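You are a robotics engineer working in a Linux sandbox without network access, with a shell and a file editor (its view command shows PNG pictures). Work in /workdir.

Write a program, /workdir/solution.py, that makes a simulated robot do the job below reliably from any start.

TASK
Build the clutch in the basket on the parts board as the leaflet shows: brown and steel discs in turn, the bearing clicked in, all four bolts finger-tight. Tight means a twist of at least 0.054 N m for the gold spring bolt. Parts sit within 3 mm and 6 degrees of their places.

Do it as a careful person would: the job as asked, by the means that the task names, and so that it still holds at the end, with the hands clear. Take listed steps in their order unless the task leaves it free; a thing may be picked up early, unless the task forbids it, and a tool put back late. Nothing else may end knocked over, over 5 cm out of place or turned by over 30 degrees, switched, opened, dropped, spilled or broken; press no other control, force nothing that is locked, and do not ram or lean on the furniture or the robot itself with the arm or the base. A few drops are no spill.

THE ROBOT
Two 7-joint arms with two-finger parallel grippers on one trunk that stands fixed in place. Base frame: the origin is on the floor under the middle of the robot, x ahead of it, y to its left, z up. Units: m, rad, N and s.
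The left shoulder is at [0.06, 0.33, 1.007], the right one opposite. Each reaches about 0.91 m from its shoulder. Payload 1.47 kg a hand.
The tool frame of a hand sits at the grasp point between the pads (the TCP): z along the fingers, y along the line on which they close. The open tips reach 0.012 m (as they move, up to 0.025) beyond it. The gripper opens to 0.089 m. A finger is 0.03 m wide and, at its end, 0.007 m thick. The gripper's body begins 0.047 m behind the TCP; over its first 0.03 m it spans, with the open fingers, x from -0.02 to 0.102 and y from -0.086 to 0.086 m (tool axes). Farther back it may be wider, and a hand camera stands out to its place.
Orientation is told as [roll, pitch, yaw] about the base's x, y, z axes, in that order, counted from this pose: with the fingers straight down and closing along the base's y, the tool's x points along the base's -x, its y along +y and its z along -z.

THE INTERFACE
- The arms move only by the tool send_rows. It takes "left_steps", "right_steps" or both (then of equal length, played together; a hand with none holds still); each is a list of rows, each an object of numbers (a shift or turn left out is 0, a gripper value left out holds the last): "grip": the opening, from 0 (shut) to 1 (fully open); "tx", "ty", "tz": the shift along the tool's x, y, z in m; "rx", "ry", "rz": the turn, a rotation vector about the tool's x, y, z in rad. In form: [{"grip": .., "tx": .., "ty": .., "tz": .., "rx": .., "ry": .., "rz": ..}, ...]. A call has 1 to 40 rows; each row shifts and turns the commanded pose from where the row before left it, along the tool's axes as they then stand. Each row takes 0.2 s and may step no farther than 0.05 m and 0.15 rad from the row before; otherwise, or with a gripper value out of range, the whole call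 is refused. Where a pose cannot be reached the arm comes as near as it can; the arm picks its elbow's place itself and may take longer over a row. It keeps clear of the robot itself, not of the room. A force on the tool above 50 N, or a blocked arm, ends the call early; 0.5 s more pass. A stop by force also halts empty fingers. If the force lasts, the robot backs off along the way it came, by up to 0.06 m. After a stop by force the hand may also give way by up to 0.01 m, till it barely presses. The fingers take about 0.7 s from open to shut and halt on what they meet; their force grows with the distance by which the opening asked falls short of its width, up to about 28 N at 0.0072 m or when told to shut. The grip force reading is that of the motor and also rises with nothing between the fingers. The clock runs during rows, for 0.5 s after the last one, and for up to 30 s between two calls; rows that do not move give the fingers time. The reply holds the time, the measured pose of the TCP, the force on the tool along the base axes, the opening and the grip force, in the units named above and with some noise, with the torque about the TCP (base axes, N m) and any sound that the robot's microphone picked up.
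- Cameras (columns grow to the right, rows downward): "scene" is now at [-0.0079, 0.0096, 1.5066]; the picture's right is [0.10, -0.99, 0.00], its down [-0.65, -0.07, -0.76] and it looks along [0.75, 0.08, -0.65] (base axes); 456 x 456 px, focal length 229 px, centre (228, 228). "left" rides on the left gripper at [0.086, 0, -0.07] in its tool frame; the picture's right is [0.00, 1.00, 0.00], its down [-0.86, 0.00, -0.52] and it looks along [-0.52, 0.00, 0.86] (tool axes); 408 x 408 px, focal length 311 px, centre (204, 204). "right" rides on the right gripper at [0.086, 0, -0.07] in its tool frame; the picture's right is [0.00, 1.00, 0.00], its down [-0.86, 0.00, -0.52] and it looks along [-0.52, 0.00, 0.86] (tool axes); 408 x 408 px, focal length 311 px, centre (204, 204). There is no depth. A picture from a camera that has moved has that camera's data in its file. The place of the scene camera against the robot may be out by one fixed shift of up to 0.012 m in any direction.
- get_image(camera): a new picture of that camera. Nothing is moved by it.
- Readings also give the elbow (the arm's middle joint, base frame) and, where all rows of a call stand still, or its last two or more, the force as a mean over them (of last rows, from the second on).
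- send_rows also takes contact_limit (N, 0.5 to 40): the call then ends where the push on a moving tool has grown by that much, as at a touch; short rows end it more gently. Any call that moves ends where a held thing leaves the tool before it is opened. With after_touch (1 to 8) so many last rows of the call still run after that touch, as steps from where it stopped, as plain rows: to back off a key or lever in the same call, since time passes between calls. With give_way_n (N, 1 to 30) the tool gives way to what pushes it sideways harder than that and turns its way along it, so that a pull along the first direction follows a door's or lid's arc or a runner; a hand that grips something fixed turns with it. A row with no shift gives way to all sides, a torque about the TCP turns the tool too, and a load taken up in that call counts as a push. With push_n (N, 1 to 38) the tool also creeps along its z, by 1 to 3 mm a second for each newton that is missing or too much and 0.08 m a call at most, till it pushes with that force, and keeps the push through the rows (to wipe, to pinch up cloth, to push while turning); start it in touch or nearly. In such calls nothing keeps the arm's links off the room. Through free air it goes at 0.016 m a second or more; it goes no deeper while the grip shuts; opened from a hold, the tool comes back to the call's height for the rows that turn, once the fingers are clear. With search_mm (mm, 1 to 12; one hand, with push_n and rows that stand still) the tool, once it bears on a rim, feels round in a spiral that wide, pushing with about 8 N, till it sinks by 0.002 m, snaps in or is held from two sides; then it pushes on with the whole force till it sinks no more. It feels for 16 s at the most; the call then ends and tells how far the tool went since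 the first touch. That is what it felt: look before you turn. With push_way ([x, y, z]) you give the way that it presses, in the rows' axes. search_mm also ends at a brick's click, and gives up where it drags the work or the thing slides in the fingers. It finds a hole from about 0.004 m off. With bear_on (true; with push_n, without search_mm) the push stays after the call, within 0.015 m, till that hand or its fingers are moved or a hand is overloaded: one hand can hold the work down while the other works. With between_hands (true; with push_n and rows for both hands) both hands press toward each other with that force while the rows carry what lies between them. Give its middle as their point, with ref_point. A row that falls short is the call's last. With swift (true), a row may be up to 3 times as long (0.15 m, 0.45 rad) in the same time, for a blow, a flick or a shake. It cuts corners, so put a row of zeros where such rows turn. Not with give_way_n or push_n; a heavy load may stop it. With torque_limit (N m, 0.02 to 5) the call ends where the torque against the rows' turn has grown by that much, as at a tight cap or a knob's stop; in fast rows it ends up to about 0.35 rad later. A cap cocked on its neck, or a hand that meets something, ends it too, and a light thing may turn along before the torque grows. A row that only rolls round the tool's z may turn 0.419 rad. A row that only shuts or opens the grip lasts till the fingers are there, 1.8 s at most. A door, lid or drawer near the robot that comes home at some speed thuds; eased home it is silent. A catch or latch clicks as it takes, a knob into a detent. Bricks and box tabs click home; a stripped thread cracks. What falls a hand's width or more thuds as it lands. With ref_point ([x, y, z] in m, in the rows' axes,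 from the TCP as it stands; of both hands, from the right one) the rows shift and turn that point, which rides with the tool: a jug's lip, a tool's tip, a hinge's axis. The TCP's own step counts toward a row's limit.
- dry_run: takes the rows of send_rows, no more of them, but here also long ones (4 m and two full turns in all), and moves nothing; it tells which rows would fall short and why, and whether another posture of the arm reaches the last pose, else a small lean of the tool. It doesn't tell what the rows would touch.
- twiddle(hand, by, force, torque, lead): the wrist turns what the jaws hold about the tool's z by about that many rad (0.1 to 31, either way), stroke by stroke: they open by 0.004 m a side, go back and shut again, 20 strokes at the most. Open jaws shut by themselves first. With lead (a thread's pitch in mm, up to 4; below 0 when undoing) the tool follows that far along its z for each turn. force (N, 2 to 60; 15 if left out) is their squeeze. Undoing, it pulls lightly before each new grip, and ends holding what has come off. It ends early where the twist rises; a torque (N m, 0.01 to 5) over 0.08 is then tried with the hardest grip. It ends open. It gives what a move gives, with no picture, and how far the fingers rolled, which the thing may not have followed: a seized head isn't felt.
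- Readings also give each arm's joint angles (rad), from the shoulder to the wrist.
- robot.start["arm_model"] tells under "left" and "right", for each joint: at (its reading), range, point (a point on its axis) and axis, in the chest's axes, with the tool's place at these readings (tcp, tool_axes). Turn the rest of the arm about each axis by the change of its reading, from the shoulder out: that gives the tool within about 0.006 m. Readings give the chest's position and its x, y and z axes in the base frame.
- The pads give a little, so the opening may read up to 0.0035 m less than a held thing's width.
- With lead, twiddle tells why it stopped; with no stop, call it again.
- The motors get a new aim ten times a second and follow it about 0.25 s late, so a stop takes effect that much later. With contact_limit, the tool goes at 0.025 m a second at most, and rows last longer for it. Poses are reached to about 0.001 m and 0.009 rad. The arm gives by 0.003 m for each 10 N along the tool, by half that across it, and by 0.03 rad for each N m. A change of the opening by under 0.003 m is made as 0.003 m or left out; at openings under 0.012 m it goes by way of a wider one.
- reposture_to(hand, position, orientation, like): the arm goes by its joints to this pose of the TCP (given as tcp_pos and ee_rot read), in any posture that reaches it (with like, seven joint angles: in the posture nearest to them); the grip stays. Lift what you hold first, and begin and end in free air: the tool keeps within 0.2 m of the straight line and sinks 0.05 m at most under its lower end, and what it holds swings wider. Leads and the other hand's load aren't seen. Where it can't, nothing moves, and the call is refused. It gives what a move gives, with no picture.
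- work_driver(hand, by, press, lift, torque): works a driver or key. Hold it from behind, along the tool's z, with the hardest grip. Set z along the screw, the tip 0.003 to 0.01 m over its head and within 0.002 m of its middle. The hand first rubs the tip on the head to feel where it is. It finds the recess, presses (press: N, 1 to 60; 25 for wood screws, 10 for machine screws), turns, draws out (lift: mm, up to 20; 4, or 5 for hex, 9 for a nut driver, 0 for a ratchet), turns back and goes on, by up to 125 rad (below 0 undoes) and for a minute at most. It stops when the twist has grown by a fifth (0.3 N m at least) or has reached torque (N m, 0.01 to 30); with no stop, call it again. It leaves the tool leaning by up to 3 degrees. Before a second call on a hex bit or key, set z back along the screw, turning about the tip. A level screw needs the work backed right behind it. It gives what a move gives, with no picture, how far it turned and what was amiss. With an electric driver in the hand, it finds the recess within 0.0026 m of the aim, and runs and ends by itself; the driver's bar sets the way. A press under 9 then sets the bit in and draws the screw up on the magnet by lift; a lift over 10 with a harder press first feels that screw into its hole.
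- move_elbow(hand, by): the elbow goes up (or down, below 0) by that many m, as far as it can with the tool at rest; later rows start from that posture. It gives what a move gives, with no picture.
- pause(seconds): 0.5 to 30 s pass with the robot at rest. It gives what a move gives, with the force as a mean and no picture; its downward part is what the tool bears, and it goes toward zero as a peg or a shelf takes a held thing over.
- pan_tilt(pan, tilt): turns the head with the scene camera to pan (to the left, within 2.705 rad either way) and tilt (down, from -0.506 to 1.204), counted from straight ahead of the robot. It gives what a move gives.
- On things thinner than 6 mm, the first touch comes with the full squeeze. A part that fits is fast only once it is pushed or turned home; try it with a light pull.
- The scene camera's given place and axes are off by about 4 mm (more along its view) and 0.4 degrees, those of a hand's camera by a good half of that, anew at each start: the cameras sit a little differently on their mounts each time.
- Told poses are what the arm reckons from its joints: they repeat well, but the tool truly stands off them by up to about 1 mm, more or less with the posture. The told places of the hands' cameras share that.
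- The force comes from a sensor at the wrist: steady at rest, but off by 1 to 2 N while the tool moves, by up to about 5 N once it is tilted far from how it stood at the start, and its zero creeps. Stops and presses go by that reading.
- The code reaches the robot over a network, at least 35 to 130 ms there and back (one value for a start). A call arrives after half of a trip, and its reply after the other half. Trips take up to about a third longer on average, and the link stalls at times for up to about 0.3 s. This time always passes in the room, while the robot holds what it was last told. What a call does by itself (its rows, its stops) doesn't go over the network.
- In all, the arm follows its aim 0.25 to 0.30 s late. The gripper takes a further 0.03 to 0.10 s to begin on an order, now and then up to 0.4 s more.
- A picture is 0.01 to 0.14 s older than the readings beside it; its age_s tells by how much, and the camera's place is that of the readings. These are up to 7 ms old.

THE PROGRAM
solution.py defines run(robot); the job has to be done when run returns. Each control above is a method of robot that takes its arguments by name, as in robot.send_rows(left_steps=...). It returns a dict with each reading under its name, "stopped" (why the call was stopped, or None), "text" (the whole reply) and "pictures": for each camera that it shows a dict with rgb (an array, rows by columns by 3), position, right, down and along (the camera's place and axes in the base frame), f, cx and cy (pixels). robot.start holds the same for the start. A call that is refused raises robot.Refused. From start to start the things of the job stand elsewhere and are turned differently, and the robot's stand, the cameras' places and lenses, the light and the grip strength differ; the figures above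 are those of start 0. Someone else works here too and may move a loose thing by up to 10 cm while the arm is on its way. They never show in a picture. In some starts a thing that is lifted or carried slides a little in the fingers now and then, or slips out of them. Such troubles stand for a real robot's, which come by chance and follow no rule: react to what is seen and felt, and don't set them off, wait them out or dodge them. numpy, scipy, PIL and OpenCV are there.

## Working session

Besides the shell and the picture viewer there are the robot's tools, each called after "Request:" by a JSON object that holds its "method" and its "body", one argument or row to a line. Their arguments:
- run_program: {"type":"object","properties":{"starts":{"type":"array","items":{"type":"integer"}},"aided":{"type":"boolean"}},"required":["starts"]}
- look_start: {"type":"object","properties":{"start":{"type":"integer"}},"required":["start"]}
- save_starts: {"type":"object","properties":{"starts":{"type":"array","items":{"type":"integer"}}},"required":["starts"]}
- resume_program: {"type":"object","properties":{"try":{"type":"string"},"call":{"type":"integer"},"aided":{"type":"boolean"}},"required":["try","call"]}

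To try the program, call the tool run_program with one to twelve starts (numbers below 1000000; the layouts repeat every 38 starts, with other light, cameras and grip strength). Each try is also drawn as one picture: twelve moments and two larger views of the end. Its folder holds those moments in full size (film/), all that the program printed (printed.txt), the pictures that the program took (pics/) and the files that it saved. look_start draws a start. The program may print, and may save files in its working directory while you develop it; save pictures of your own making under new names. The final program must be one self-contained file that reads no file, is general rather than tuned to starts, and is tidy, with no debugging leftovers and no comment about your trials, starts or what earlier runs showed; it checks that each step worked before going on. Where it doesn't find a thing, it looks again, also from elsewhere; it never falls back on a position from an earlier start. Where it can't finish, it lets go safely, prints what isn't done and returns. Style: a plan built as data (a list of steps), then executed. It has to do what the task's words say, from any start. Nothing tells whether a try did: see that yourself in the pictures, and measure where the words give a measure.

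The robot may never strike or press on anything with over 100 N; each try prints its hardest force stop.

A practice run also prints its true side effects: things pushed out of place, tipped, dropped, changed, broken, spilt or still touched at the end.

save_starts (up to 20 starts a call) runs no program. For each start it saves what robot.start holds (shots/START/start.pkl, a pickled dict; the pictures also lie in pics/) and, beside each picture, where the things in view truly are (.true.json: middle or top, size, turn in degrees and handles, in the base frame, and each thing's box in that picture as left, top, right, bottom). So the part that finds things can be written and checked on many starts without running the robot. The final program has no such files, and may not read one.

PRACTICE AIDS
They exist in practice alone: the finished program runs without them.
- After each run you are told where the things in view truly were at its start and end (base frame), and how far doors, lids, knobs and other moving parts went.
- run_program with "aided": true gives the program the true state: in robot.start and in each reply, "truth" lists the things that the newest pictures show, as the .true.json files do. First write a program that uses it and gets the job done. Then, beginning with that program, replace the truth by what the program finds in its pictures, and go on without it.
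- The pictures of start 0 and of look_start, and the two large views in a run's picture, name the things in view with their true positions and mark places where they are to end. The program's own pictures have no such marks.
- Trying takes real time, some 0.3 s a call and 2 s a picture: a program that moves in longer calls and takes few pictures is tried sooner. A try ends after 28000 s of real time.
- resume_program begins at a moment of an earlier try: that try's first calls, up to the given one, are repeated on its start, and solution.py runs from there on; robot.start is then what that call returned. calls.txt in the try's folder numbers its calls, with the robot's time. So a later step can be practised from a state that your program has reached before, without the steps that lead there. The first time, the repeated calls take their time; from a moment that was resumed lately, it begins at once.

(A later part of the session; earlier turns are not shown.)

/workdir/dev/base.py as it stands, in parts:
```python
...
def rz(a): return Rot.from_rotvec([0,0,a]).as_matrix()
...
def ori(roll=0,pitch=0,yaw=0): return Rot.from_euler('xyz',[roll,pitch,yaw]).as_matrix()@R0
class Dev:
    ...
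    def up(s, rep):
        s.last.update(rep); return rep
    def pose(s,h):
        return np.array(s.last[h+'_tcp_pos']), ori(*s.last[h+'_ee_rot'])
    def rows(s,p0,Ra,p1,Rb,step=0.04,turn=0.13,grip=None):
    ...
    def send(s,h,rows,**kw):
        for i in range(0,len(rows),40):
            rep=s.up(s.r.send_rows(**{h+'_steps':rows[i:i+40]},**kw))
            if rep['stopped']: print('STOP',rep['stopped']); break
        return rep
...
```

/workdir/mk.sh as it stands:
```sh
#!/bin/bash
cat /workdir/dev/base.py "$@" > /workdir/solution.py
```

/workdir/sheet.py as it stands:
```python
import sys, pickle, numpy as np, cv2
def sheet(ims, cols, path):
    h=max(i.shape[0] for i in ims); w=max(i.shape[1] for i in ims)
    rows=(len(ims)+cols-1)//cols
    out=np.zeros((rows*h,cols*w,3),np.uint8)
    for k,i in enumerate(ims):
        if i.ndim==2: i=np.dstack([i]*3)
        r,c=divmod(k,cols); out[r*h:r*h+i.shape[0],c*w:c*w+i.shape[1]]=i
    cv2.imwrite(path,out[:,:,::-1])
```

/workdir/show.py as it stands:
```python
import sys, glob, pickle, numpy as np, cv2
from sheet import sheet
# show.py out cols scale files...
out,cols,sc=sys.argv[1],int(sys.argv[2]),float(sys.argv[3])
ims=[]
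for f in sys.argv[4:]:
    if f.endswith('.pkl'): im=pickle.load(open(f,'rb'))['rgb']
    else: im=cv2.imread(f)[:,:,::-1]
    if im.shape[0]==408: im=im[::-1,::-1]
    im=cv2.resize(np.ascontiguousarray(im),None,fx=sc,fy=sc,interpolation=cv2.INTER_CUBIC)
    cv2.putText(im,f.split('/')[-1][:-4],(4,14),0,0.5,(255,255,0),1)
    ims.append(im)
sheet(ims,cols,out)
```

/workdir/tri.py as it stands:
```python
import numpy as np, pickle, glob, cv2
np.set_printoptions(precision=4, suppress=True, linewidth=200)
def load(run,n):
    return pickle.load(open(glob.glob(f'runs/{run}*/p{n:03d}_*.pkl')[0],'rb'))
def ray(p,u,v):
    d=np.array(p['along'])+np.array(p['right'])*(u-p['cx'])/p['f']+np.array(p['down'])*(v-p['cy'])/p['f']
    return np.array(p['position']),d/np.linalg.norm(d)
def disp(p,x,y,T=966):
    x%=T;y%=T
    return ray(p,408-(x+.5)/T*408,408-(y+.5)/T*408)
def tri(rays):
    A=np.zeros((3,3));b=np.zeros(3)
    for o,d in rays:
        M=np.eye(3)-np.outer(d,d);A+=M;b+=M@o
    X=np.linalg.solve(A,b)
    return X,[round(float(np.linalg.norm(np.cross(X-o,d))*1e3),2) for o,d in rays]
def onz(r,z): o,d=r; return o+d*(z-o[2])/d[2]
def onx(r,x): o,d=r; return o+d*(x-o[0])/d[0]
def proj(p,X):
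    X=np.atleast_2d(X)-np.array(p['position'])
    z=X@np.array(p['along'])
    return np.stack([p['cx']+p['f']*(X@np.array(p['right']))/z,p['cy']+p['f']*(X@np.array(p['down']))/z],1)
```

```bash
cd /workdir; ls runs; python3 -c "
import json,pickle
for s in [0,38,76,10,48,13,51,1000%38,1000,5007%38,5007]:
    d=pickle.load(open(f'shots/{s}/start.pkl','rb'))
    print('---',s,d['left_tcp_pos'],d['right_tcp_pos'],d['head pan, tilt'])
    T=json.load(open(f'shots/{s}/pics/000_scene.true.json'))['things']
    print('  ',' | '.join(t['name'][:3]+' %.3f %.3f y%d t%d'%(*t['centre'][:2],t['yaw'],t['tilt']) for t in T[6:]))
"
```

```text
002_start1
004_start0
005_start0
--- 0 [0.3858, 0.2556, 1.0842] [0.447, -0.1197, 1.038] [0.101, 0.71]
   bro 0.665 0.348 y-90 t90 | fou 0.750 0.005 y-3 t0 | red 0.527 0.176 y-165 t0 | red 0.833 -0.010 y52 t0 | red 0.725 -0.091 y130 t0 | red 0.608 -0.200 y-4 t0 | bla 0.767 -0.194 y154 t0 | gol 0.790 -0.124 y39 t0 | gol 0.573 0.088 y52 t0 | gol 0.608 0.018 y-23 t0
--- 38 [0.2996, 0.6503, 1.0777] [0.4493, -0.1093, 1.0362] [0.209, 0.84]
   bro 0.665 0.348 y-90 t90 | fou 0.750 0.005 y-3 t0 | red 0.833 -0.010 y52 t0 | red 0.725 -0.091 y130 t0 | red 0.608 -0.200 y-4 t0 | bla 0.767 -0.194 y154 t0 | gol 0.790 -0.124 y39 t0 | gol 0.573 0.088 y52 t0 | gol 0.608 0.018 y-23 t0 | gol 0.527 -0.157 y-134 t0
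--- 76 [0.503, 0.3959, 1.0709] [0.3072, -0.4883, 1.0847] [0.208, 0.836]
   bro 0.665 0.348 y-90 t90 | fou 0.750 0.005 y-3 t0 | red 0.527 0.176 y-165 t0 | red 0.608 -0.200 y-4 t0 | clu 0.665 0.110 y-90 t0 | clu 0.675 0.140 y-90 t0
--- 10 [0.4078, 0.4219, 1.0563] [0.3899, 0.0339, 1.1071] [0.648, 0.84]
   bro 0.330 0.610 y-45 t90 | fou 0.654 0.385 y-45 t0 | red 0.560 0.607 y-41 t90 | red 0.701 0.311 y9 t0 | red 0.408 0.306 y86 t0 | red 0.712 0.227 y45 t0 | bla 0.804 0.320 y72 t0 | gol 0.681 0.473 y-163 t0 | gol 0.631 0.244 y140 t0 | gol 0.465 0.253 y162 t0
--- 48 [0.3726, 0.5084, 1.109] [0.4549, 0.0841, 1.0067] [0.639, 0.841]
   bro 0.330 0.610 y-45 t90 | fou 0.654 0.385 y-45 t0 | red 0.560 0.607 y-41 t90 | red 0.701 0.311 y9 t0 | red 0.408 0.306 y86 t0 | red 0.712 0.227 y45 t0 | bla 0.804 0.320 y72 t0 | gol 0.681 0.473 y-163 t0 | gol 0.631 0.244 y140 t0 | gol 0.465 0.253 y162 t0
--- 13 [0.4062, 0.2211, 1.0777] [0.3632, -0.1463, 1.0976] [0.094, 0.866]
   bro 0.565 0.348 y-90 t90 | fou 0.653 -0.022 y73 t0 | red 0.587 -0.133 y-151 t0 | red 0.396 0.065 y90 t0 | red 0.463 0.091 y49 t0 | red 0.723 -0.187 y54 t0 | bla 0.499 -0.234 y-171 t0 | gol 0.409 0.140 y-35 t0 | gol 0.719 -0.122 y133 t0 | gol 0.483 0.038 y157 t122
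--- 51 [0.3623, 0.149, 1.0998] [0.4349, -0.1594, 1.0393] [0.171, 0.908]
   bro 0.565 0.348 y-90 t90 | fou 0.653 -0.022 y73 t0 | red 0.587 -0.133 y-151 t0 | red 0.396 0.065 y90 t0 | red 0.463 0.091 y49 t0 | red 0.723 -0.187 y54 t0 | bla 0.499 -0.234 y-171 t0 | gol 0.409 0.140 y-35 t0 | gol 0.719 -0.122 y133 t0 | gol 0.483 0.038 y157 t122
--- 12 [0.4305, 0.1703, 1.012] [0.365, -0.1415, 1.1056] [0.033, 0.948]
   bro 0.515 0.248 y-90 t90 | fou 0.551 -0.130 y175 t0 | red 0.682 0.121 y90 t90 | red 0.346 -0.092 y4 t0 | red 0.352 0.033 y179 t0 | red 0.402 -0.319 y32 t0 | bla 0.575 -0.295 y-124 t0 | gol 0.431 -0.012 y-49 t0 | gol 0.680 -0.195 y-26 t0 | gol 0.335 -0.029 y-123 t180
--- 1000 [0.3557, 0.1648, 1.099] [0.4246, -0.1841, 1.0158] [0.037, 0.949]
   bro 0.515 0.248 y-90 t90 | fou 0.551 -0.130 y175 t0 | red 0.682 0.121 y90 t90 | red 0.346 -0.092 y4 t0 | red 0.352 0.033 y179 t0 | red 0.402 -0.319 y32 t0 | bla 0.575 -0.295 y-124 t0 | gol 0.431 -0.012 y-49 t0 | gol 0.680 -0.195 y-26 t0 | gol 0.335 -0.029 y-123 t180
--- 29 [0.3918, 0.2945, 1.0811] [0.3843, -0.0767, 1.079] [0.239, 0.864]
   bro 0.565 0.398 y-90 t90 | fou 0.635 0.010 y-90 t0 | red 0.481 0.194 y-37 t0 | red 0.681 0.110 y-117 t0 | red 0.415 0.019 y-114 t0 | red 0.590 -0.181 y2 t0 | bla 0.508 -0.110 y159 t0 | gol 0.537 -0.027 y-176 t0 | gol 0.443 0.212 y26 t0 | gol 0.674 0.214 y4 t0
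--- 5007 [0.5107, 0.4196, 1.0702] [0.4586, -0.0632, 1.0334] [0.29, 0.894]
   bro 0.565 0.398 y-90 t90 | fou 0.635 0.010 y-90 t0 | red 0.481 0.194 y-37 t0 | red 0.681 0.110 y-117 t0 | red 0.415 0.019 y-114 t0 | red 0.590 -0.181 y2 t0 | bla 0.508 -0.110 y159 t0 | gol 0.537 -0.027 y-176 t0 | gol 0.443 0.212 y26 t0 | gol 0.674 0.214 y4 t0
```

```bash
cd /workdir; R=runs/005_start0; cut -c1-200 $R/printed.txt | grep -v "^STOP stopped in row" | head -60; ls $R; python3 show.py v/a.png 3 1.5 $R/p001* $R/p002* $R/p004* $R/p006* $R/p008* $R/p009* $R/p003* $R/p005* $R/p007*;  python3 show.py v/b.png 3 1.55 $R/p01*
```

```text
go left [0.45 0.1  1.02] err mm [-5.4 12.8  5.6] deg [-0.1255  0.1643  7.3793] F [-0.3, -0.1, 0.3] w 0.0888 t 4.0
go right [ 0.45 -0.15  1.05] err mm [-0.3  3.5 -2. ] deg [-0.1806 -0.1007 -9.0982] F [0.3, 0.0, 0.1] w 0.0888 t 7.5
go right [ 0.45   -0.0566  1.1156] err mm [ -0.6    -87.3066 -65.9527] deg [-47.0981   4.1222  -8.4009] F [0.4, 0.1, -0.1] w 0.0888 t 8.3
grip 0.06 -> 0.0601 0.1 [-0.3, 0.1, 0.1]
grip 0.03 -> 0.03 0.1 [-0.2, 0.1, 0.1]
grip 0.0 -> 0.0 23.0 [-0.3, 0.1, 0.0]
go right [0.45   0.0419 1.0582] err mm [  -1.4    -176.8874   -9.6879] deg [-44.8347   4.3234  -7.9908] F [0.2, -0.2, -0.4] w 0.0888 t 13.8
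go left [0.45 0.1  1.02] err mm [ 0.2  0.1 -0.2] deg [0.2288 0.1154 0.4008] F [0.1, 0.2, 0.6] w 0.0 t 16.9
go left [0.45 0.35 1.02] err mm [ 0.5  0.1 -0.8] deg [-0.1146  0.0002 -0.2292] F [-0.1, 0.2, 0.2] w 0.0 t 19.1
go right [ 0.6 -0.1  1. ] err mm [ 0.5 -0.5  0.9] deg [ 0.0757  0.1433 -0.0574] F [0.2, -0.2, -0.2] w 0.0888 t 21.5
go right [0.8945 0.0114 0.9712] err mm [-155.025   -58.6019   14.8301] deg [-4.2903 17.1053  3.7704] F [-0.1, 0.2, -0.2] w 0.0888 t 23.2
go right [0.7496 0.0048 0.8455] err mm [ -9.9865 -51.4495 139.0086] deg [  4.409  -16.7138  -5.9501] F [0.1, -0.1, -1.0] w 0.0888 t 24.0
go right [ 0.7196 -0.006   0.8382] err mm [-0.7453 -0.2518  0.6675] deg [0.2264 0.1442 0.1119] F [0.2, 0.1, -0.8] w 0.0888 t 25.5
go right [ 0.8335 -0.176   0.8038] err mm [-44.9537  64.9     12.4172] deg [ 1.4179 -7.8402  7.5036] F [0.0, 0.1, -0.4] w 0.0888 t 27.2
go right [ 0.7741 -0.16    0.8168] err mm [0.2198 0.6    0.839 ] deg [ 0.1048 -0.0565  0.0464] F [0.1, -0.1, -1.2] w 0.0888 t 28.3
go right [ 0.5062 -0.157   0.8152] err mm [-0.4937 -0.6    -0.9575] deg [-0.1004  0.0159  0.0593] F [0.4, -0.2, -1.3] w 0.0888 t 30.5
go right [ 0.5872 -0.2     0.8152] err mm [0.7063 0.     0.4425] deg [-0.0505  0.1305  0.2016] F [0.4, -0.3, -1.4] w 0.0888 t 31.7
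grip 0.08 -> 0.0799 0.1 [0.2, -0.5, -1.0]
go right [ 0.55  -0.33   0.745] err mm [ 15.5 124.3  56.1] deg [  0.5015 -17.4126   2.1866] F [0.4, -0.5, -0.7] w 0.0799 t 44.8
0.08 0.06110000000000004 stopped in row 32 (right hand): the arm was blocked (forearm on something outside); the commanded pose is now the measured one
grip 0.07 -> 0.07 0.1 [0.1, -0.4, -0.5]
go right [ 0.55  -0.33   0.745] err mm [ -1.3 111.7  50.1] deg [ 0.8388 -8.4589  3.6454] F [0.0, -0.6, -0.3] w 0.07 t 60.2
0.07 0.05510000000000004 stopped in row 35 (right hand): the arm was blocked (forearm on something outside); the commanded pose is now the measured one
grip 0.06000000000000001 -> 0.0601 0.0 [-0.1, -0.4, -0.3]
go right [ 0.55  -0.33   0.745] err mm [-4.7 92.6 46.1] deg [ 1.3741 -4.3625  4.513 ] F [-0.1, -0.5, -0.3] w 0.0601 t 74.2
0.06000000000000001 0.051100000000000034 stopped in row 34 (right hand): the arm was blocked (forearm on something outside); the commanded pose is now the measured one
grip 0.05000000000000002 -> 0.0502 0.0 [-0.1, -0.2, -0.3]
go right [ 0.55  -0.33   0.745] err mm [-6.9 85.7 45.2] deg [ 2.1566 -2.8732  5.9517] F [-0.1, -0.5, -0.3] w 0.0502 t 89.6
0.05000000000000002 0.05020000000000002 stopped in row 30 (right hand): the arm was blocked (forearm on something outside); the commanded pose is now the measured one
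grip 0.04000000000000002 -> 0.0399 0.1 [0.0, -0.2, -0.2]
go right [ 0.55  -0.33   0.745] err mm [ 3.6 12.8 23.3] deg [-0.506  -0.8083  1.3715] F [0.1, -0.3, -0.3] w 0.0399 t 104.2
0.04000000000000002 0.028299999999999992 stopped in row 25 (right hand): the arm was blocked (forearm on something outside); the commanded pose is now the measured one
grip 0.030000000000000027 -> 0.03 0.1 [0.0, -0.4, 0.3]
go right [ 0.55  -0.33   0.745] err mm [ 1.8  2.5 22. ] deg [-0.0559 -0.4013  0.4009] F [0.1, -0.5, 0.2] w 0.03 t 112.4
0.030000000000000027 0.027000000000000024 stopped in row 16 (right hand): the force on the tool changed by as much as was asked; the commanded pose now lies on the row's line, as far along as the tool
grip 0.02000000000000003 -> 0.0201 0.1 [0.0, -0.2, -0.1]
go right [ 0.55  -0.33   0.745] err mm [-0.7 -0.1 20.4] deg [-0.2299 -0.2859 -0.2871] F [0.2, -0.4, 0.4] w 0.0201 t 121.6
0.02000000000000003 0.025399999999999978 stopped in row 12 (right hand): the force on the tool changed by as much as was asked; the commanded pose now lies on the row's line, as far along as the tool 
grip 0.010000000000000037 -> 0.0099 0.0 [0.1, -0.5, 0.0]
go right [ 0.55  -0.33   0.745] err mm [-0.5 -0.1 20.3] deg [ 0.1723 -0.4009  0.1152] F [-0.1, -0.3, 0.1] w 0.0099 t 131.2
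0.010000000000000037 0.02529999999999999 stopped in row 12 (right hand): the force on the tool changed by as much as was asked; the commanded pose now lies on the row's line, as far along as the tool 
grip 4.163336342344337e-17 -> 0.0 23.1 [-0.1, -0.2, 0.1]
go right [ 0.55  -0.33   0.745] err mm [ 0.  -0.2 19.4] deg [-0.4007 -0.116   0.4007] F [0.1, -0.3, 0.6] w 0.0 t 139.7
4.163336342344337e-17 0.024399999999999977 stopped in row 13 (right hand): the force on the tool changed by as much as was asked; the commanded pose now lies on the row's line, as far along as the too
clock: 139.7
left_tcp_pos: [0.4502, 0.3499, 1.019]
left_ee_rot: [0.0, 0.0, -0.004]
left_wrist_force: [0.1, 0.0, 0.4]
left_ft_torque: [0.01, 0.01, -0.01]
left_width: 0.0
left_grasp_force: 22.4
left_joint angles: [2.147, -1.763, -0.686, 2.03, -1.309, 2.442, -2.079]
left_elbow: [0.2489, 0.56, 0.9913]
right_tcp_pos: [0.55, -0.3302, 0.7644]
right_ee_rot: [-0.007, -0.002, 0.007]
right_wrist_force: [0.1, -0.3, 0.6]
right_ft_torque: [0.04, 0.02, -0.01]
right_width: 0.0
right_grasp_force: 22.1
right_joint angles: [2.082, -0.846, -2.004, 2.087, -1.025, 0.929, -2.471]
calls.txt
film
film.png
p001_g.pkl
p002_g.pkl
p003_own.pkl
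p004_g.pkl
p005_own.pkl
p006_g.pkl
p007_own.pkl
p008_g.pkl
p009_g.pkl
p010_leaf.pkl
p011_pl.pkl
p012_pl.pkl
p013_be.pkl
p014_be.pkl
p015_bo.pkl
p016_sp.pkl
pics
printed.txt
solution.py
```

View /workdir/v/a.png

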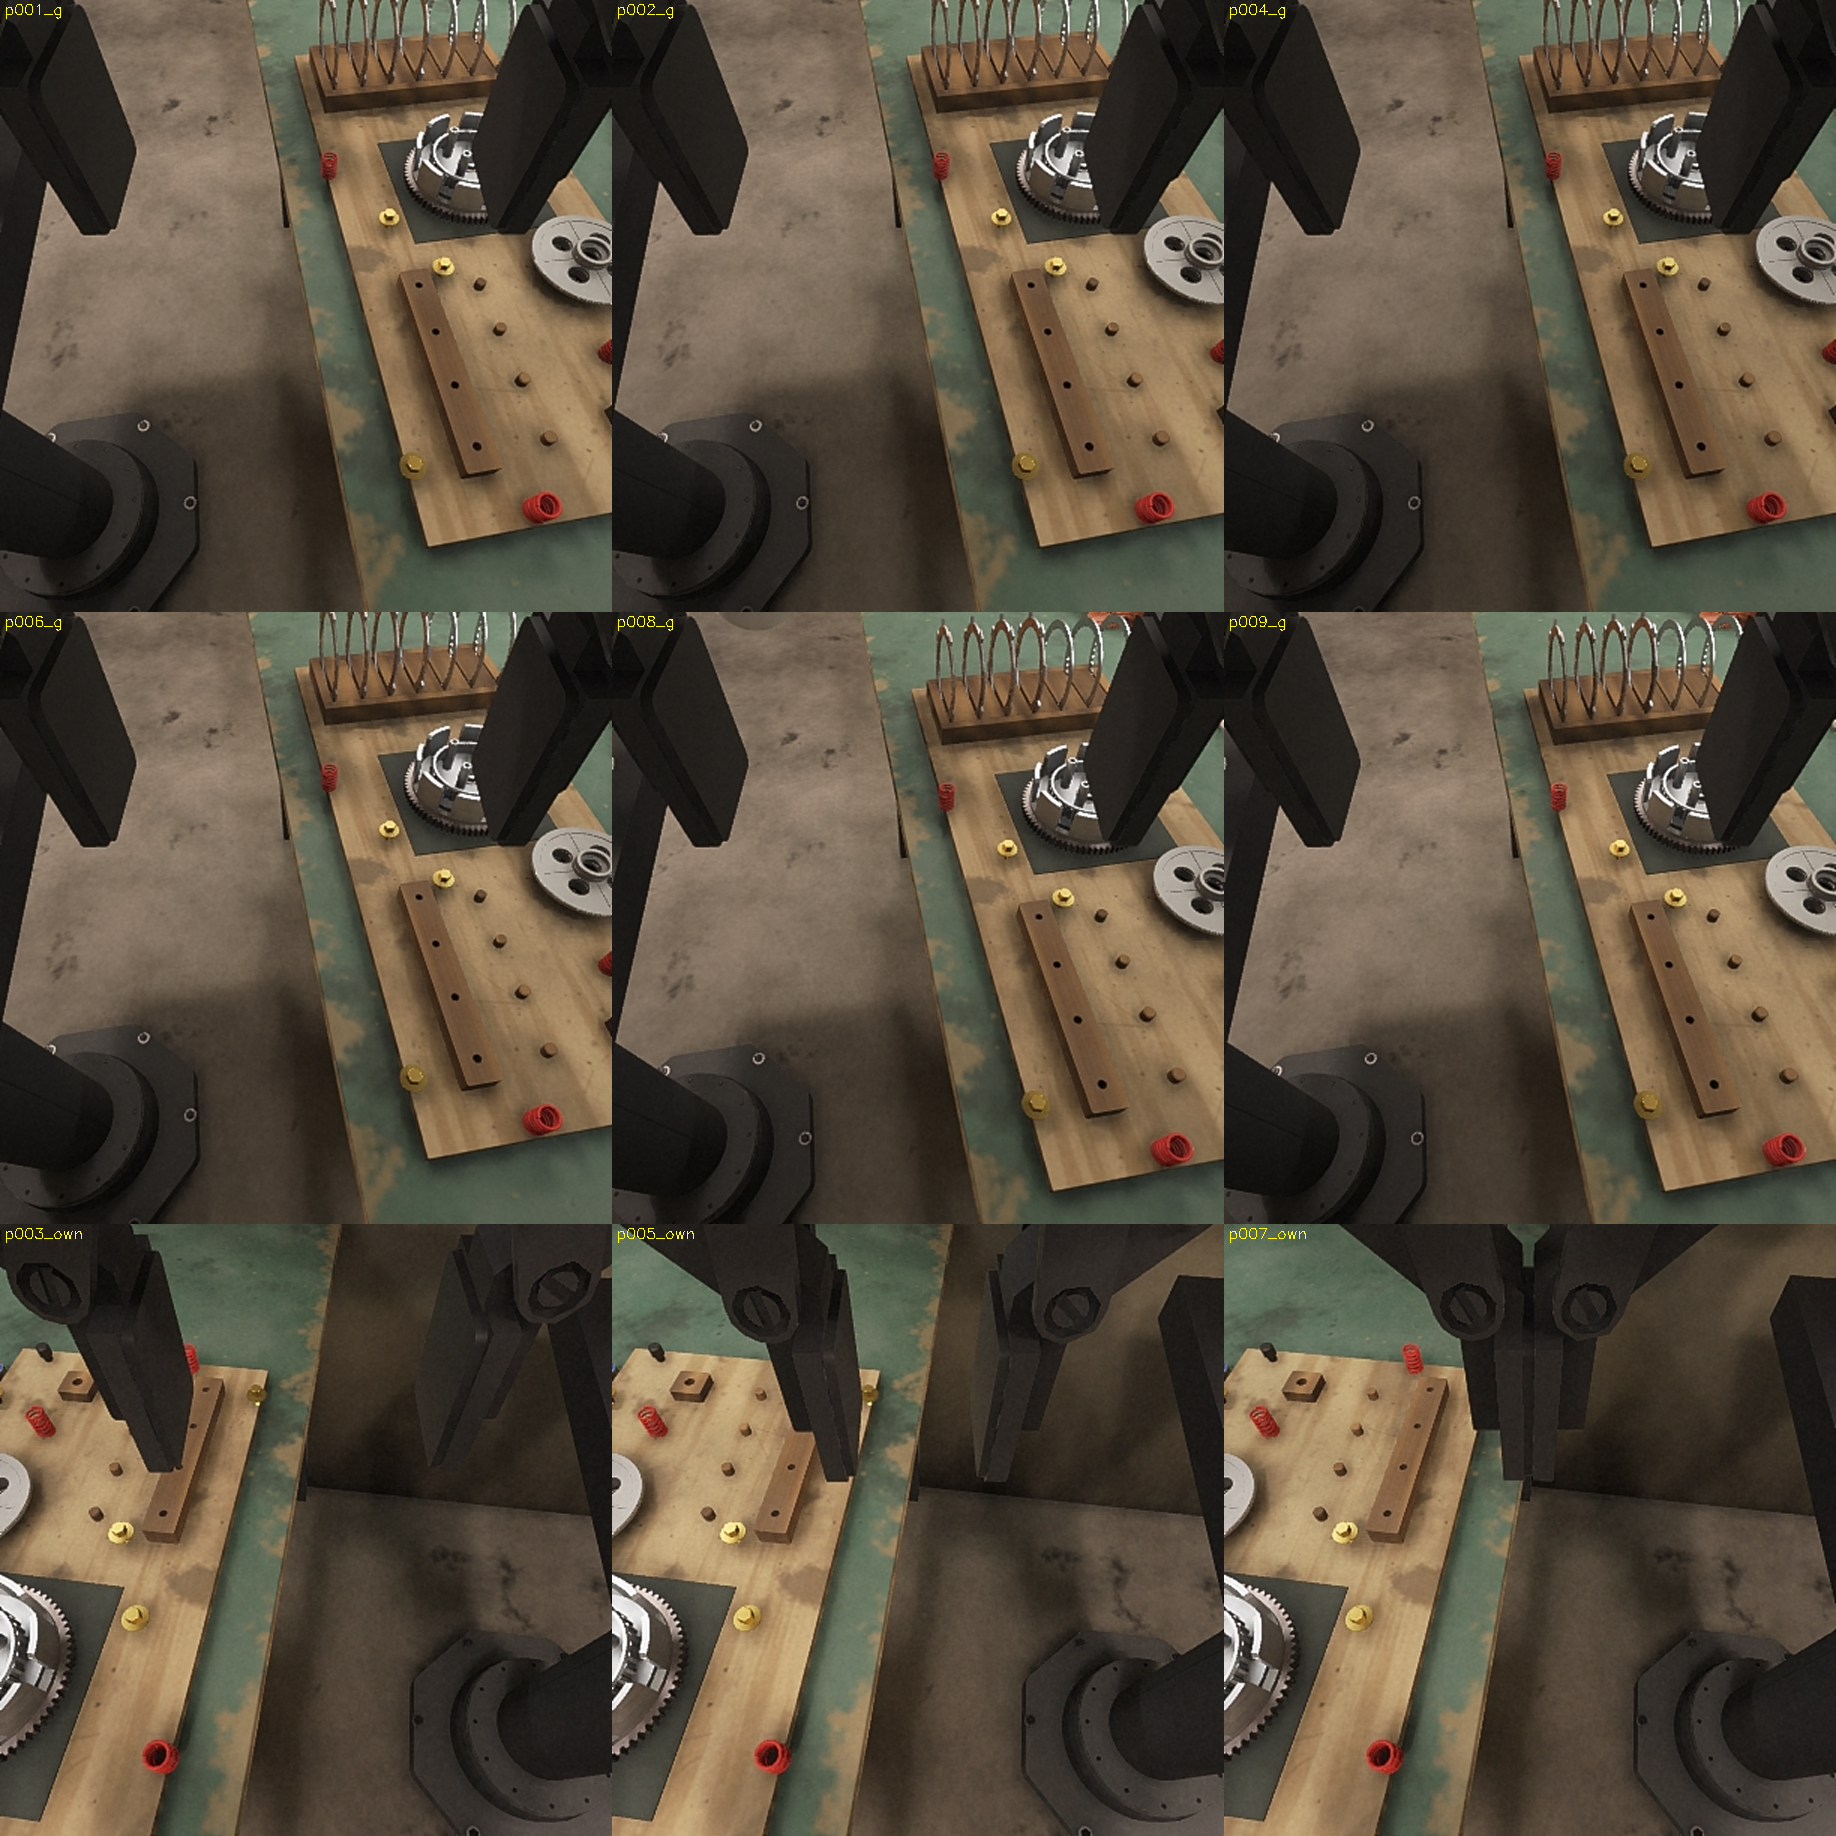

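View /workdir/v/b.png

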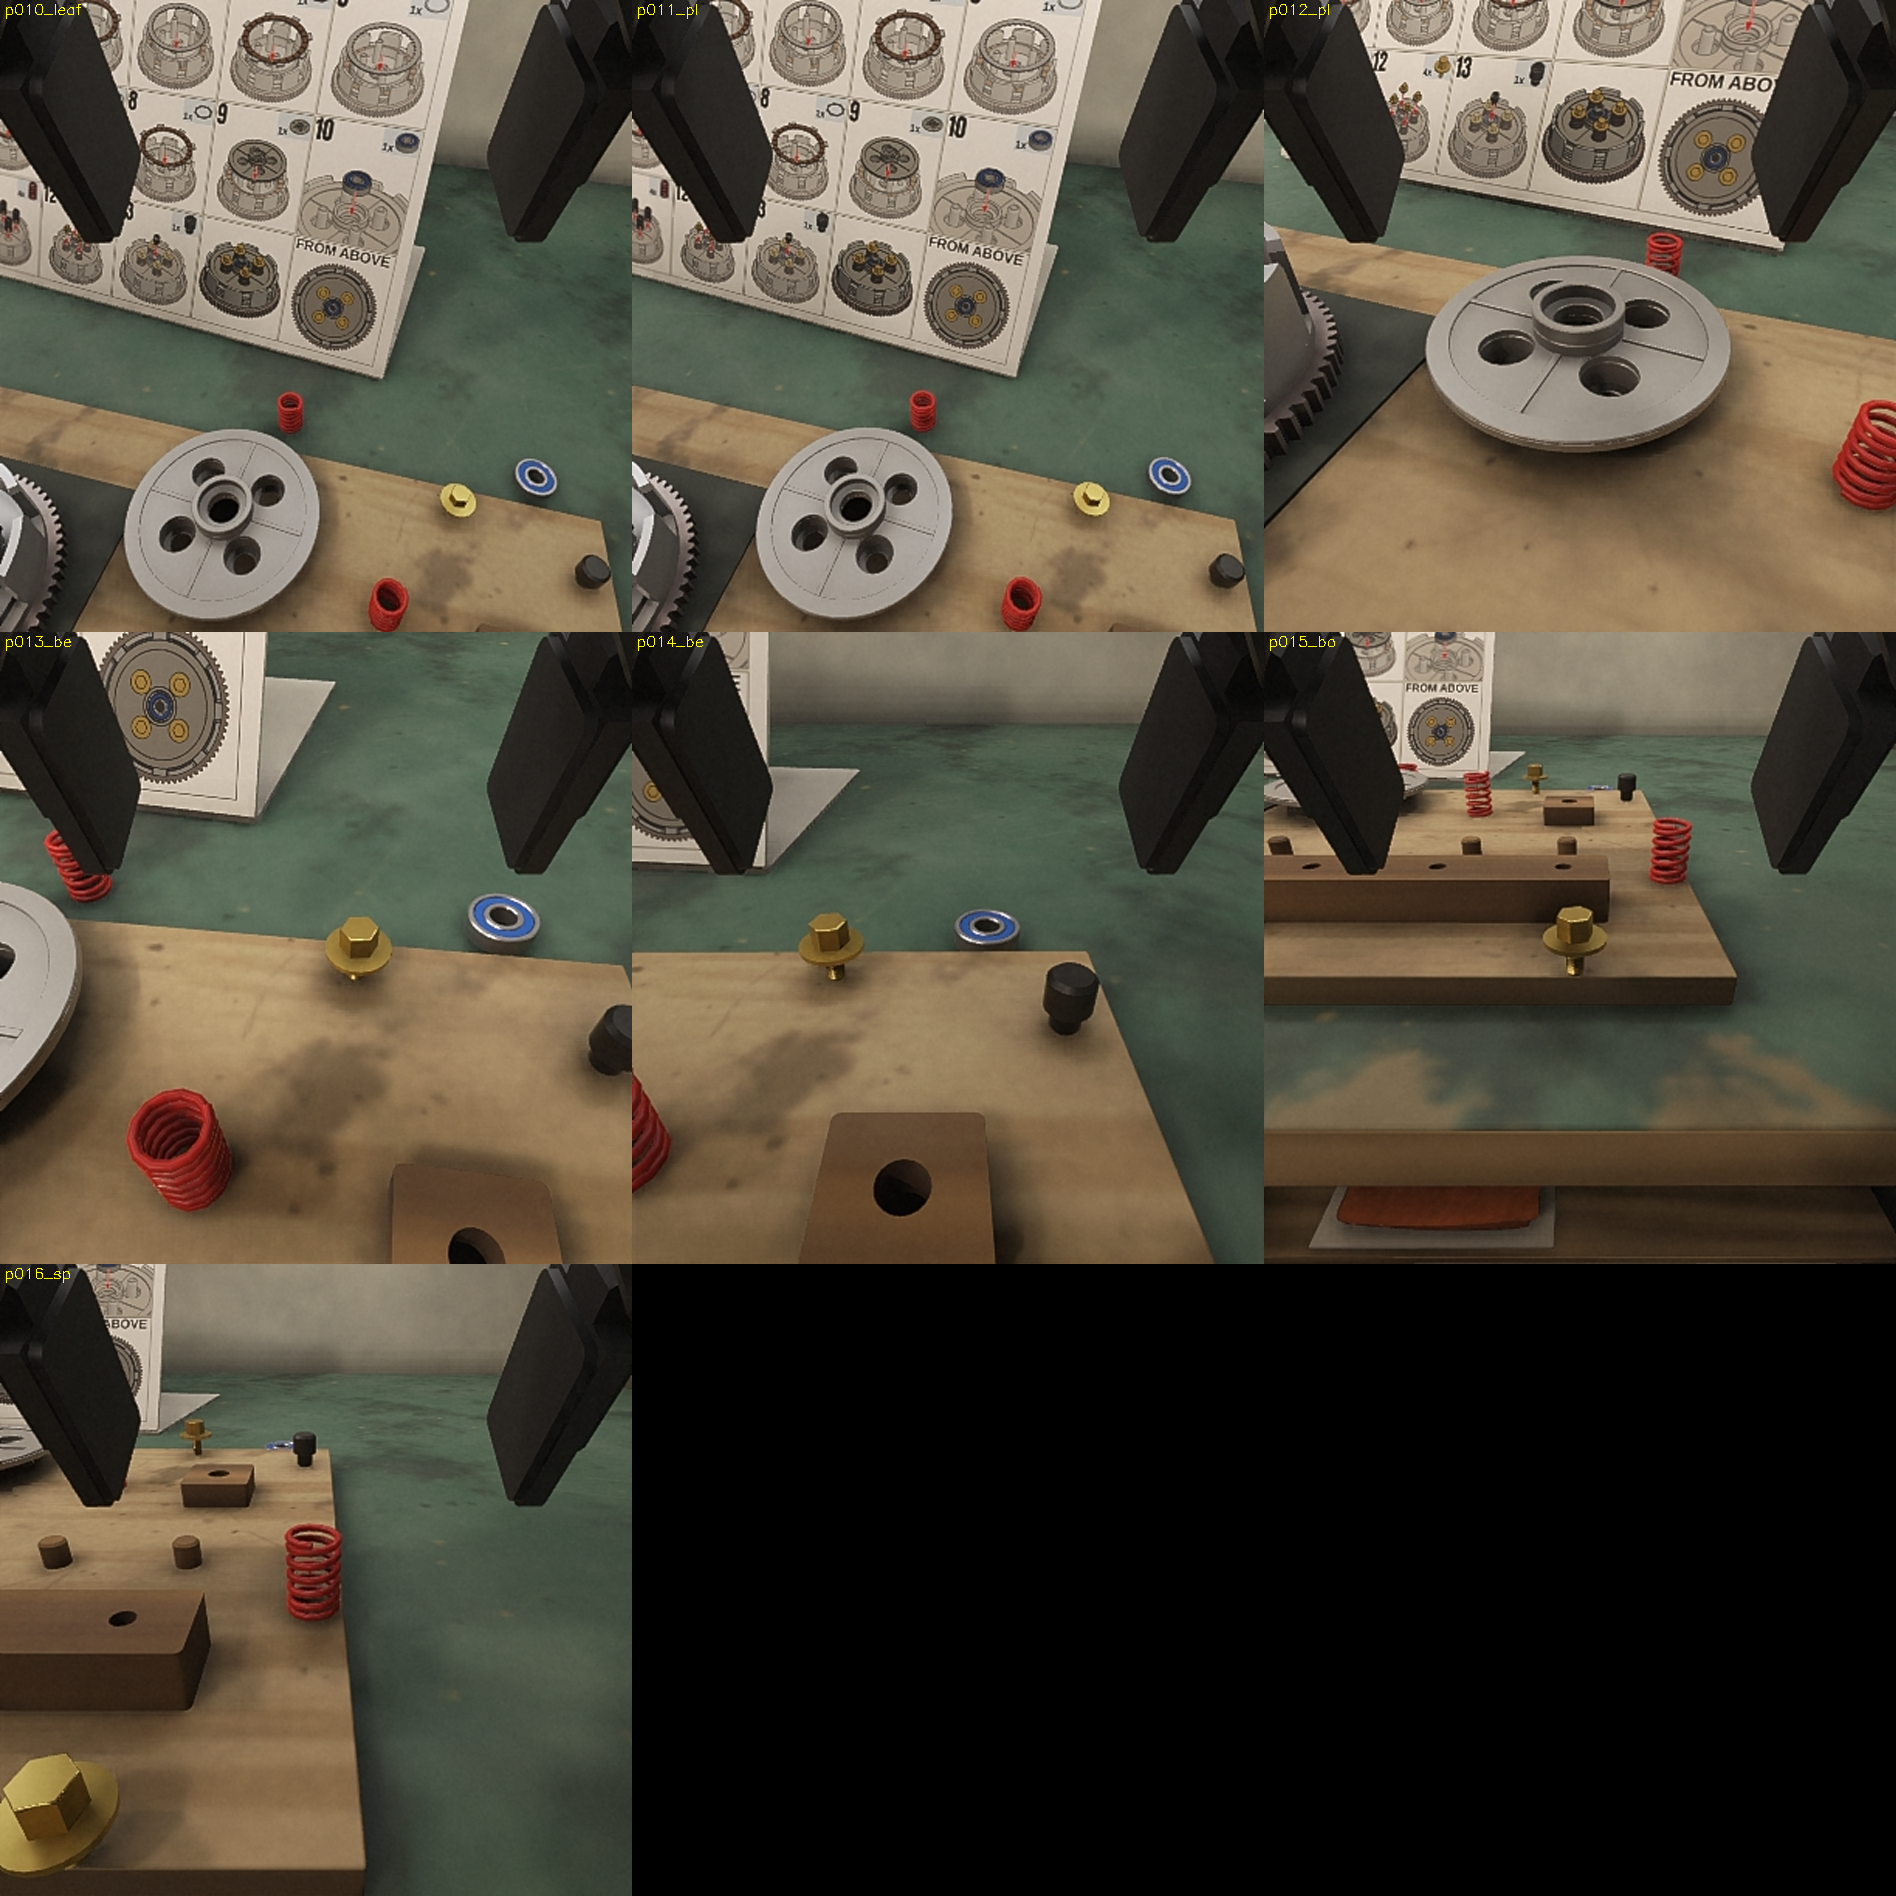

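```bash
cd /workdir; python3 -c "
from tri import *
p=load('005',3)
for q in [(305,1487),(590,1512)]: print('wall foot',onz(disp(p,*q,T=612),0))
for q in [(330,1250),(215,1830)]: print('table edge',onz(disp(p,*q,T=612),0.74))
p=load('005',14)
for q in [(800,722),(1100,722)]: print('back',onz(disp(p,*q,T=632),0.74))
s=pickle.load(open('shots/2/start.pkl','rb'))['pictures']['scene']
for q in [(32,302),(433,325),(315,183),(90,178)]: print('table corner (basket .525,.04)',onz(ray(s,*q),0.74))
P=[load('005',n) for n in (10,12,13,14,15,16)]
def t(name,pts):
    X,e=tri([disp(p,*q,T=632) for p,q in zip(P,pts) if q]); print(name,X,X-[.675,.14,0],e)
t('boss top',[(221,496),(1578,303)])
t('cup',[(242,555),(1610,377)])
t('cup',[(177,535),(1506,347)])
t('bolt top',[(457,490),None,(359,928),(828,921)])
t('bolt flange',[(458,501),None,(358,951),(831,945)])
t('bearing top',[(536,475),None,(503,917),(987,925)])
t('pin block hole',[None,None,(476,1253),(902,1187),(1569,801),(219,1473)])
t('rail hole 4',[None,None,None,None,(1563,866),(122,1618)])
t('peg4 top',[None,None,None,None,(1567,841),(187,1541)])
t('peg3 top',[None,None,None,None,(1471,841),(53,1541)])
t('board far right',[(601,521),None,(622,965),(1087,951),(1641,790),(329,1449)])
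t('board near right',[None,None,None,None,(1736,974),(365,1867)])
t('pin top',[(595,568),None,None,(1072,977),(1627,776),(304,1435)])
"
cat > dev/e3.py <<'E'
def run(robot):
    d=Dev(robot)
    log=[]
    def path(h,p,R,name):
        p0,Ra=d.pose(h); rows=d.rows(p0,Ra,np.array(p),R)
        r=robot.dry_run(**{h+'_steps':rows}); print(name,'DRY',{k:v for k,v in r.items() if k not in('pictures',)})
        log.append((name,h,dict(d.last,pictures=None)))
        for i in range(0,len(rows),3):
            rep=d.send(h,rows[i:i+3]); log.append((name,h,dict(rep,pictures=None)))
            if rep['stopped'] or 'short' in rep['text']: print(rep['text'].split('head pan')[1]); break
        print(name,rep[h+'_joint angles'],rep[h+'_elbow'])
    path('left',[0.6,0.2,1.0],ori(),'a')
    path('left',[0.6,0.2,0.9],ori(yaw=-1.5),'b')
    path('left',[0.55,0.35,1.0],ori(yaw=1.5),'c')
    path('left',[0.55,0.2,1.0],ori(roll=0,pitch=-1.3,yaw=-0.5)@rz(-1.57),'d')
    path('left',[0.95,0.2,1.0],ori(),'e')
    rep=d.up(robot.move_elbow(hand='left',by=0.1)); print(rep['text']); log.append(('elb','left',dict(rep,pictures=None)))
    path('left',[0.45,0.35,1.0],ori(),'f')
    rep=d.up(robot.move_elbow(hand='left',by=0.3)); print(rep['left_joint angles'],rep['left_elbow'],rep['clock']); log.append(('elb','left',dict(rep,pictures=None)))
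    path('left',[0.6,0.1,1.0],ori(),'g')
    path('left',[0.45,0.35,1.0],ori(),'h')
    rep=d.up(robot.reposture_to(hand='left',position=[0.5,0.3,1.0],orientation=[0,0,0],like=[0,-0.2,0,1.5,0,1.5,-2.0])); print(rep['text'])
    pickle.dump(log,open('log.pkl','wb'))
E
./mk.sh dev/e3.py
```

```text
wall foot [ 0.5358 -0.6073  0.    ]
wall foot [-0.2717 -0.6261  0.    ]
table edge [ 0.4851 -0.4769  0.74  ]
table edge [0.4884 0.2144 0.74  ]
back [1.2799 0.0137 0.74  ]
back [ 1.2782 -0.3366  0.74  ]
table corner (basket .525,.04) [0.3283 0.7223 0.74  ]
table corner (basket .525,.04) [ 0.3184 -0.6589  0.74  ]
table corner (basket .525,.04) [ 1.1304 -0.4478  0.74  ]
table corner (basket .525,.04) [1.1139 0.8964 0.74  ]
boss top [0.7533 0.0087 0.7724] [ 0.0783 -0.1313  0.7724] [0.66, 0.66]
cup [ 0.7293 -0.0114  0.7632] [ 0.0543 -0.1514  0.7632] [0.35, 0.35]
cup [0.7301 0.0261 0.7647] [ 0.0551 -0.1139  0.7647] [0.25, 0.25]
bolt top [ 0.7933 -0.1215  0.767 ] [ 0.1183 -0.2615  0.767 ] [1.66, 0.98, 1.4]
bolt flange [ 0.7896 -0.1225  0.761 ] [ 0.1146 -0.2625  0.761 ] [0.71, 0.57, 1.0]
bearing top [ 0.8297 -0.1746  0.7431] [ 0.1547 -0.3146  0.7431] [0.54, 0.68, 0.8]
pin block hole [ 0.7141 -0.1508  0.7606] [ 0.0391 -0.2908  0.7606] [0.27, 0.35, 0.4, 0.53]
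rail hole 4 [ 0.5791 -0.1507  0.7665] [-0.0959 -0.2907  0.7665] [0.03, 0.03]
peg4 top [ 0.6457 -0.1505  0.7559] [-0.0293 -0.2905  0.7559] [0.26, 0.26]
peg3 top [ 0.6441 -0.1     0.7564] [-0.0309 -0.24    0.7564] [0.36, 0.36]
board far right [ 0.8049 -0.2079  0.7484] [ 0.1299 -0.3479  0.7484] [0.68, 0.51, 0.52, 0.13, 0.8]
board near right [ 0.527  -0.2084  0.7492] [-0.148  -0.3484  0.7492] [0.35, 0.35]
pin top [ 0.7673 -0.1921  0.7666] [ 0.0923 -0.3321  0.7666] [1.25, 0.53, 0.28, 0.82]
```

Request:
{"method": "run_program", "body": {
  "starts": [2]
}}

```text
start 2: the program ran to its end; ended at 49 s after 40 calls; force stops 0; side effects: none; picture: runs/007_start2/film.png
truly, at the start (base frame, m): brown friction disc middle [0.407, 0.248, 0.81], turned -90.0 degrees; steel clutch disc middle [0.551, 0.248, 0.805], turned -90.0 degrees; brown friction disc middle [0.443, 0.248, 0.81], turned -90.0 degrees; steel clutch disc middle [0.587, 0.248, 0.805], turned -90.0 degrees; brown friction disc middle [0.479, 0.248, 0.81], turned -90.0 degrees; steel clutch disc middle [0.623, 0.248, 0.805], turned -90.0 degrees; brown friction disc middle [0.515, 0.248, 0.81], turned -90.0 degrees; four-cup pressure plate middle [0.585, -0.14, 0.765], turned -90.0 degrees; red clutch spring middle [0.385, -0.159, 0.766], turned -63.0 degrees; red clutch spring middle [0.67, -0.098, 0.754], turned -12.0 degrees; red clutch spring middle [0.464, -0.182, 0.766], turned -179.0 degrees; red clutch spring middle [0.564, -0.33, 0.754], turned 23.0 degrees; black lifter pin middle [0.481, -0.309, 0.761], turned 10.0 degrees; gold spring bolt middle [0.395, 0.034, 0.763], turned 127.0 degrees; gold spring bolt middle [0.72, -0.24, 0.751], turned 67.0 degrees; gold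 spring bolt middle [0.517, -0.061, 0.763], turned -166.0 degrees
truly, at the end (base frame, m): brown friction disc middle [0.407, 0.248, 0.81], turned -90.0 degrees; steel clutch disc middle [0.551, 0.248, 0.805], turned -90.0 degrees; brown friction disc middle [0.443, 0.248, 0.81], turned -90.0 degrees; steel clutch disc middle [0.587, 0.248, 0.805], turned -90.0 degrees; brown friction disc middle [0.479, 0.248, 0.81], turned -90.0 degrees; steel clutch disc middle [0.623, 0.248, 0.805], turned -90.0 degrees; brown friction disc middle [0.515, 0.248, 0.81], turned -90.0 degrees; four-cup pressure plate middle [0.585, -0.14, 0.765], turned -90.0 degrees; red clutch spring middle [0.385, -0.159, 0.766], turned -63.0 degrees; red clutch spring middle [0.67, -0.098, 0.754], turned -12.0 degrees; red clutch spring middle [0.464, -0.182, 0.766], turned -179.0 degrees; red clutch spring middle [0.564, -0.33, 0.754], turned 23.0 degrees; black lifter pin middle [0.481, -0.309, 0.761], turned 10.0 degrees; gold spring bolt middle [0.395, 0.034, 0.763], turned 127.0 degrees; gold spring bolt middle [0.72, -0.24, 0.751], turned 67.0 degrees; gold spring bolt middle [0.517, -0.061, 0.763], turned -166.0 degrees
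the arm is stretched; short by 0.01 m and 0.035 rad; no clear posture reaches the last pose from here)', 'left hand would fall short': 'row 9, 10, 11, 12, 13 (row 9: the arm is stretched; short by 0.01 m and 0.035 rad; no clear posture reaches the last pose from here)'}
, tilt: [0.051, 0.794]
e [-0.173, 1.265, 1.548, 0.454, -1.169, 1.456, -2.515] [0.3448, 0.3258, 1.0941]
clock: 28.8
left_tcp_pos: [0.8168, 0.2014, 1.0004]
left_ee_rot: [-0.422, -0.16, 0.346]
left_wrist_force: [-0.2, 0.1, 0.2]
left_ft_torque: [-0.01, 0.0, 0.02]
left_width: 0.0888
left_grasp_force: 0.0
left_joint angles: [-0.031, 1.021, 0.368, 0.562, -0.005, 1.257, -2.716]
left_elbow: [0.3358, 0.3199, 1.118]
left hand out of reach, approached as far as the arm can: row 1
right_tcp_pos: [0.3441, -0.1877, 1.1076]
right_ee_rot: [0.0, 0.002, 0.0]
right_wrist_force: [-0.5, -0.3, -0.2]
right_ft_torque: [0.03, -0.08, 0.01]
right_width: 0.0888
right_grasp_force: 0.1
right_joint angles: [1.084, -0.6, -0.422, 2.119, -0.234, 1.583, -2.416]
right_elbow: [0.0201, -0.4519, 1.276]
chest position: [0.0001, 0.0001, 1.007]
chest axes: [[1.0, 0.0, 0.0], [0.0, 1.0, 0.0], [0.0, 0.0, 1.0]]
head pan, tilt: [0.051, 0.794]
f DRY {'stopped': None, 'text': 'every row is in reach', 'every row is in reach': ''}
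f [-2.086, 0.534, 2.211, 2.225, -0.442, 1.278, -2.81] [0.0358, 0.457, 1.2749]
[-2.375, 0.393, 2.426, 2.234, -0.271, 1.218, -2.958] [0.03, 0.4071, 1.293] 36.5
g DRY {'stopped': None, 'text': 'every row is in reach', 'every row is in reach': ''}
g [-2.194, -0.476, 2.417, 1.433, 0.314, 1.349, -2.93] [0.187, 0.2129, 1.2488]
h DRY {'stopped': None, 'text': 'every row is in reach', 'every row is in reach': ''}
h [-2.281, 0.421, 2.349, 2.227, -0.311, 1.236, -2.923] [0.032, 0.4201, 1.2891]
clock: 49.2
left_tcp_pos: [0.4999, 0.299, 0.9999]
left_ee_rot: [-0.002, 0.002, -0.004]
left_wrist_force: [-0.1, 0.0, -0.1]
left_ft_torque: [-0.01, -0.02, -0.01]
left_width: 0.0888
left_grasp_force: 0.0
left_joint angles: [0.831, -0.154, -0.719, 2.07, -0.108, 1.192, -2.986]
left_elbow: [0.082, 0.3581, 1.303]
right_tcp_pos: [0.3441, -0.1877, 1.1076]
right_ee_rot: [0.0, 0.002, 0.0]
right_wrist_force: [-0.1, 0.0, -0.2]
right_ft_torque: [0.01, -0.02, 0.01]
right_width: 0.0888
right_grasp_force: 0.0
right_joint angles: [1.082, -0.602, -0.422, 2.119, -0.234, 1.581, -2.416]
right_elbow: [0.0201, -0.4519, 1.2759]
chest position: [0.0001, 0.0001, 1.007]
chest axes: [[1.0, 0.0, 0.0], [0.0, 1.0, 0.0], [0.0, 0.0, 1.0]]
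head pan, tilt: [0.051, 0.794]
```

```bash
cd /workdir; R=$(ls -d runs/* | tail -1); echo $R; grep -v "^right\|^chest" $R/printed.txt | cut -c1-900
```

```text
runs/007_start2
a DRY {'stopped': None, 'text': 'every row is in reach', 'every row is in reach': ''}
a [0.539, 0.29, -0.356, 1.595, 0.105, 1.276, -2.976] [0.182, 0.2779, 1.2741]
b DRY {'stopped': None, 'text': 'left hand would fall short: row 8, 9, 10, 11, 12 (row 8: joint 7 at its end (1 is at the shoulder); short by 0.007 m and 0.105 rad; another posture of the arm reaches the last pose)', 'left hand would fall short': 'row 8, 9, 10, 11, 12 (row 8: joint 7 at its end (1 is at the shoulder); short by 0.007 m and 0.105 rad; another posture of the arm reaches the last pose)'}
, tilt: [0.051, 0.794]
b [-0.674, 1.524, 1.993, 1.616, -1.496, 1.99, -3.061] [0.318, 0.4738, 1.0419]
c DRY {'stopped': None, 'text': 'every row is in reach', 'every row is in reach': ''}
c [-1.079, 1.44, 2.098, 1.773, -1.316, 2.051, -0.85] [0.236, 0.5621, 1.0709]
d DRY {'stopped': None, 'text': 'every row is in reach', 'every row is in reach': ''}
d [-1.557, 1.749, 1.641, 2.592, -2.459, 0.693, -0.696] [0.116, 0.6179, 0.9591]
e DRY {'stopped': None, 'text': 'left hand would fall short: row 9, 10, 11, 12, 13 (row 9: the arm is stretched; short by 0.01 m and 0.035 rad; no clear posture reaches the last pose from here)', 'left hand would fall short': 'row 9, 10, 11, 12, 13 (row 9: the arm is stretched; short by 0.01 m and 0.035 rad; no clear posture reaches the last pose from here)'}
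, tilt: [0.051, 0.794]
e [-0.173, 1.265, 1.548, 0.454, -1.169, 1.456, -2.515] [0.3448, 0.3258, 1.0941]
clock: 28.8
left_tcp_pos: [0.8168, 0.2014, 1.0004]
left_ee_rot: [-0.422, -0.16, 0.346]
left_wrist_force: [-0.2, 0.1, 0.2]
left_ft_torque: [-0.01, 0.0, 0.02]
left_width: 0.0888
left_grasp_force: 0.0
left_joint angles: [-0.031, 1.021, 0.368, 0.562, -0.005, 1.257, -2.716]
left_elbow: [0.3358, 0.3199, 1.118]
left hand out of reach, approached as far as the arm can: row 1
head pan, tilt: [0.051, 0.794]
f DRY {'stopped': None, 'text': 'every row is in reach', 'every row is in reach': ''}
f [-2.086, 0.534, 2.211, 2.225, -0.442, 1.278, -2.81] [0.0358, 0.457, 1.2749]
[-2.375, 0.393, 2.426, 2.234, -0.271, 1.218, -2.958] [0.03, 0.4071, 1.293] 36.5
g DRY {'stopped': None, 'text': 'every row is in reach', 'every row is in reach': ''}
g [-2.194, -0.476, 2.417, 1.433, 0.314, 1.349, -2.93] [0.187, 0.2129, 1.2488]
h DRY {'stopped': None, 'text': 'every row is in reach', 'every row is in reach': ''}
h [-2.281, 0.421, 2.349, 2.227, -0.311, 1.236, -2.923] [0.032, 0.4201, 1.2891]
clock: 49.2
left_tcp_pos: [0.4999, 0.299, 0.9999]
left_ee_rot: [-0.002, 0.002, -0.004]
left_wrist_force: [-0.1, 0.0, -0.1]
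left_ft_torque: [-0.01, -0.02, -0.01]
left_width: 0.0888
left_grasp_force: 0.0
left_joint angles: [0.831, -0.154, -0.719, 2.07, -0.108, 1.192, -2.986]
left_elbow: [0.082, 0.3581, 1.303]
head pan, tilt: [0.051, 0.794]
```

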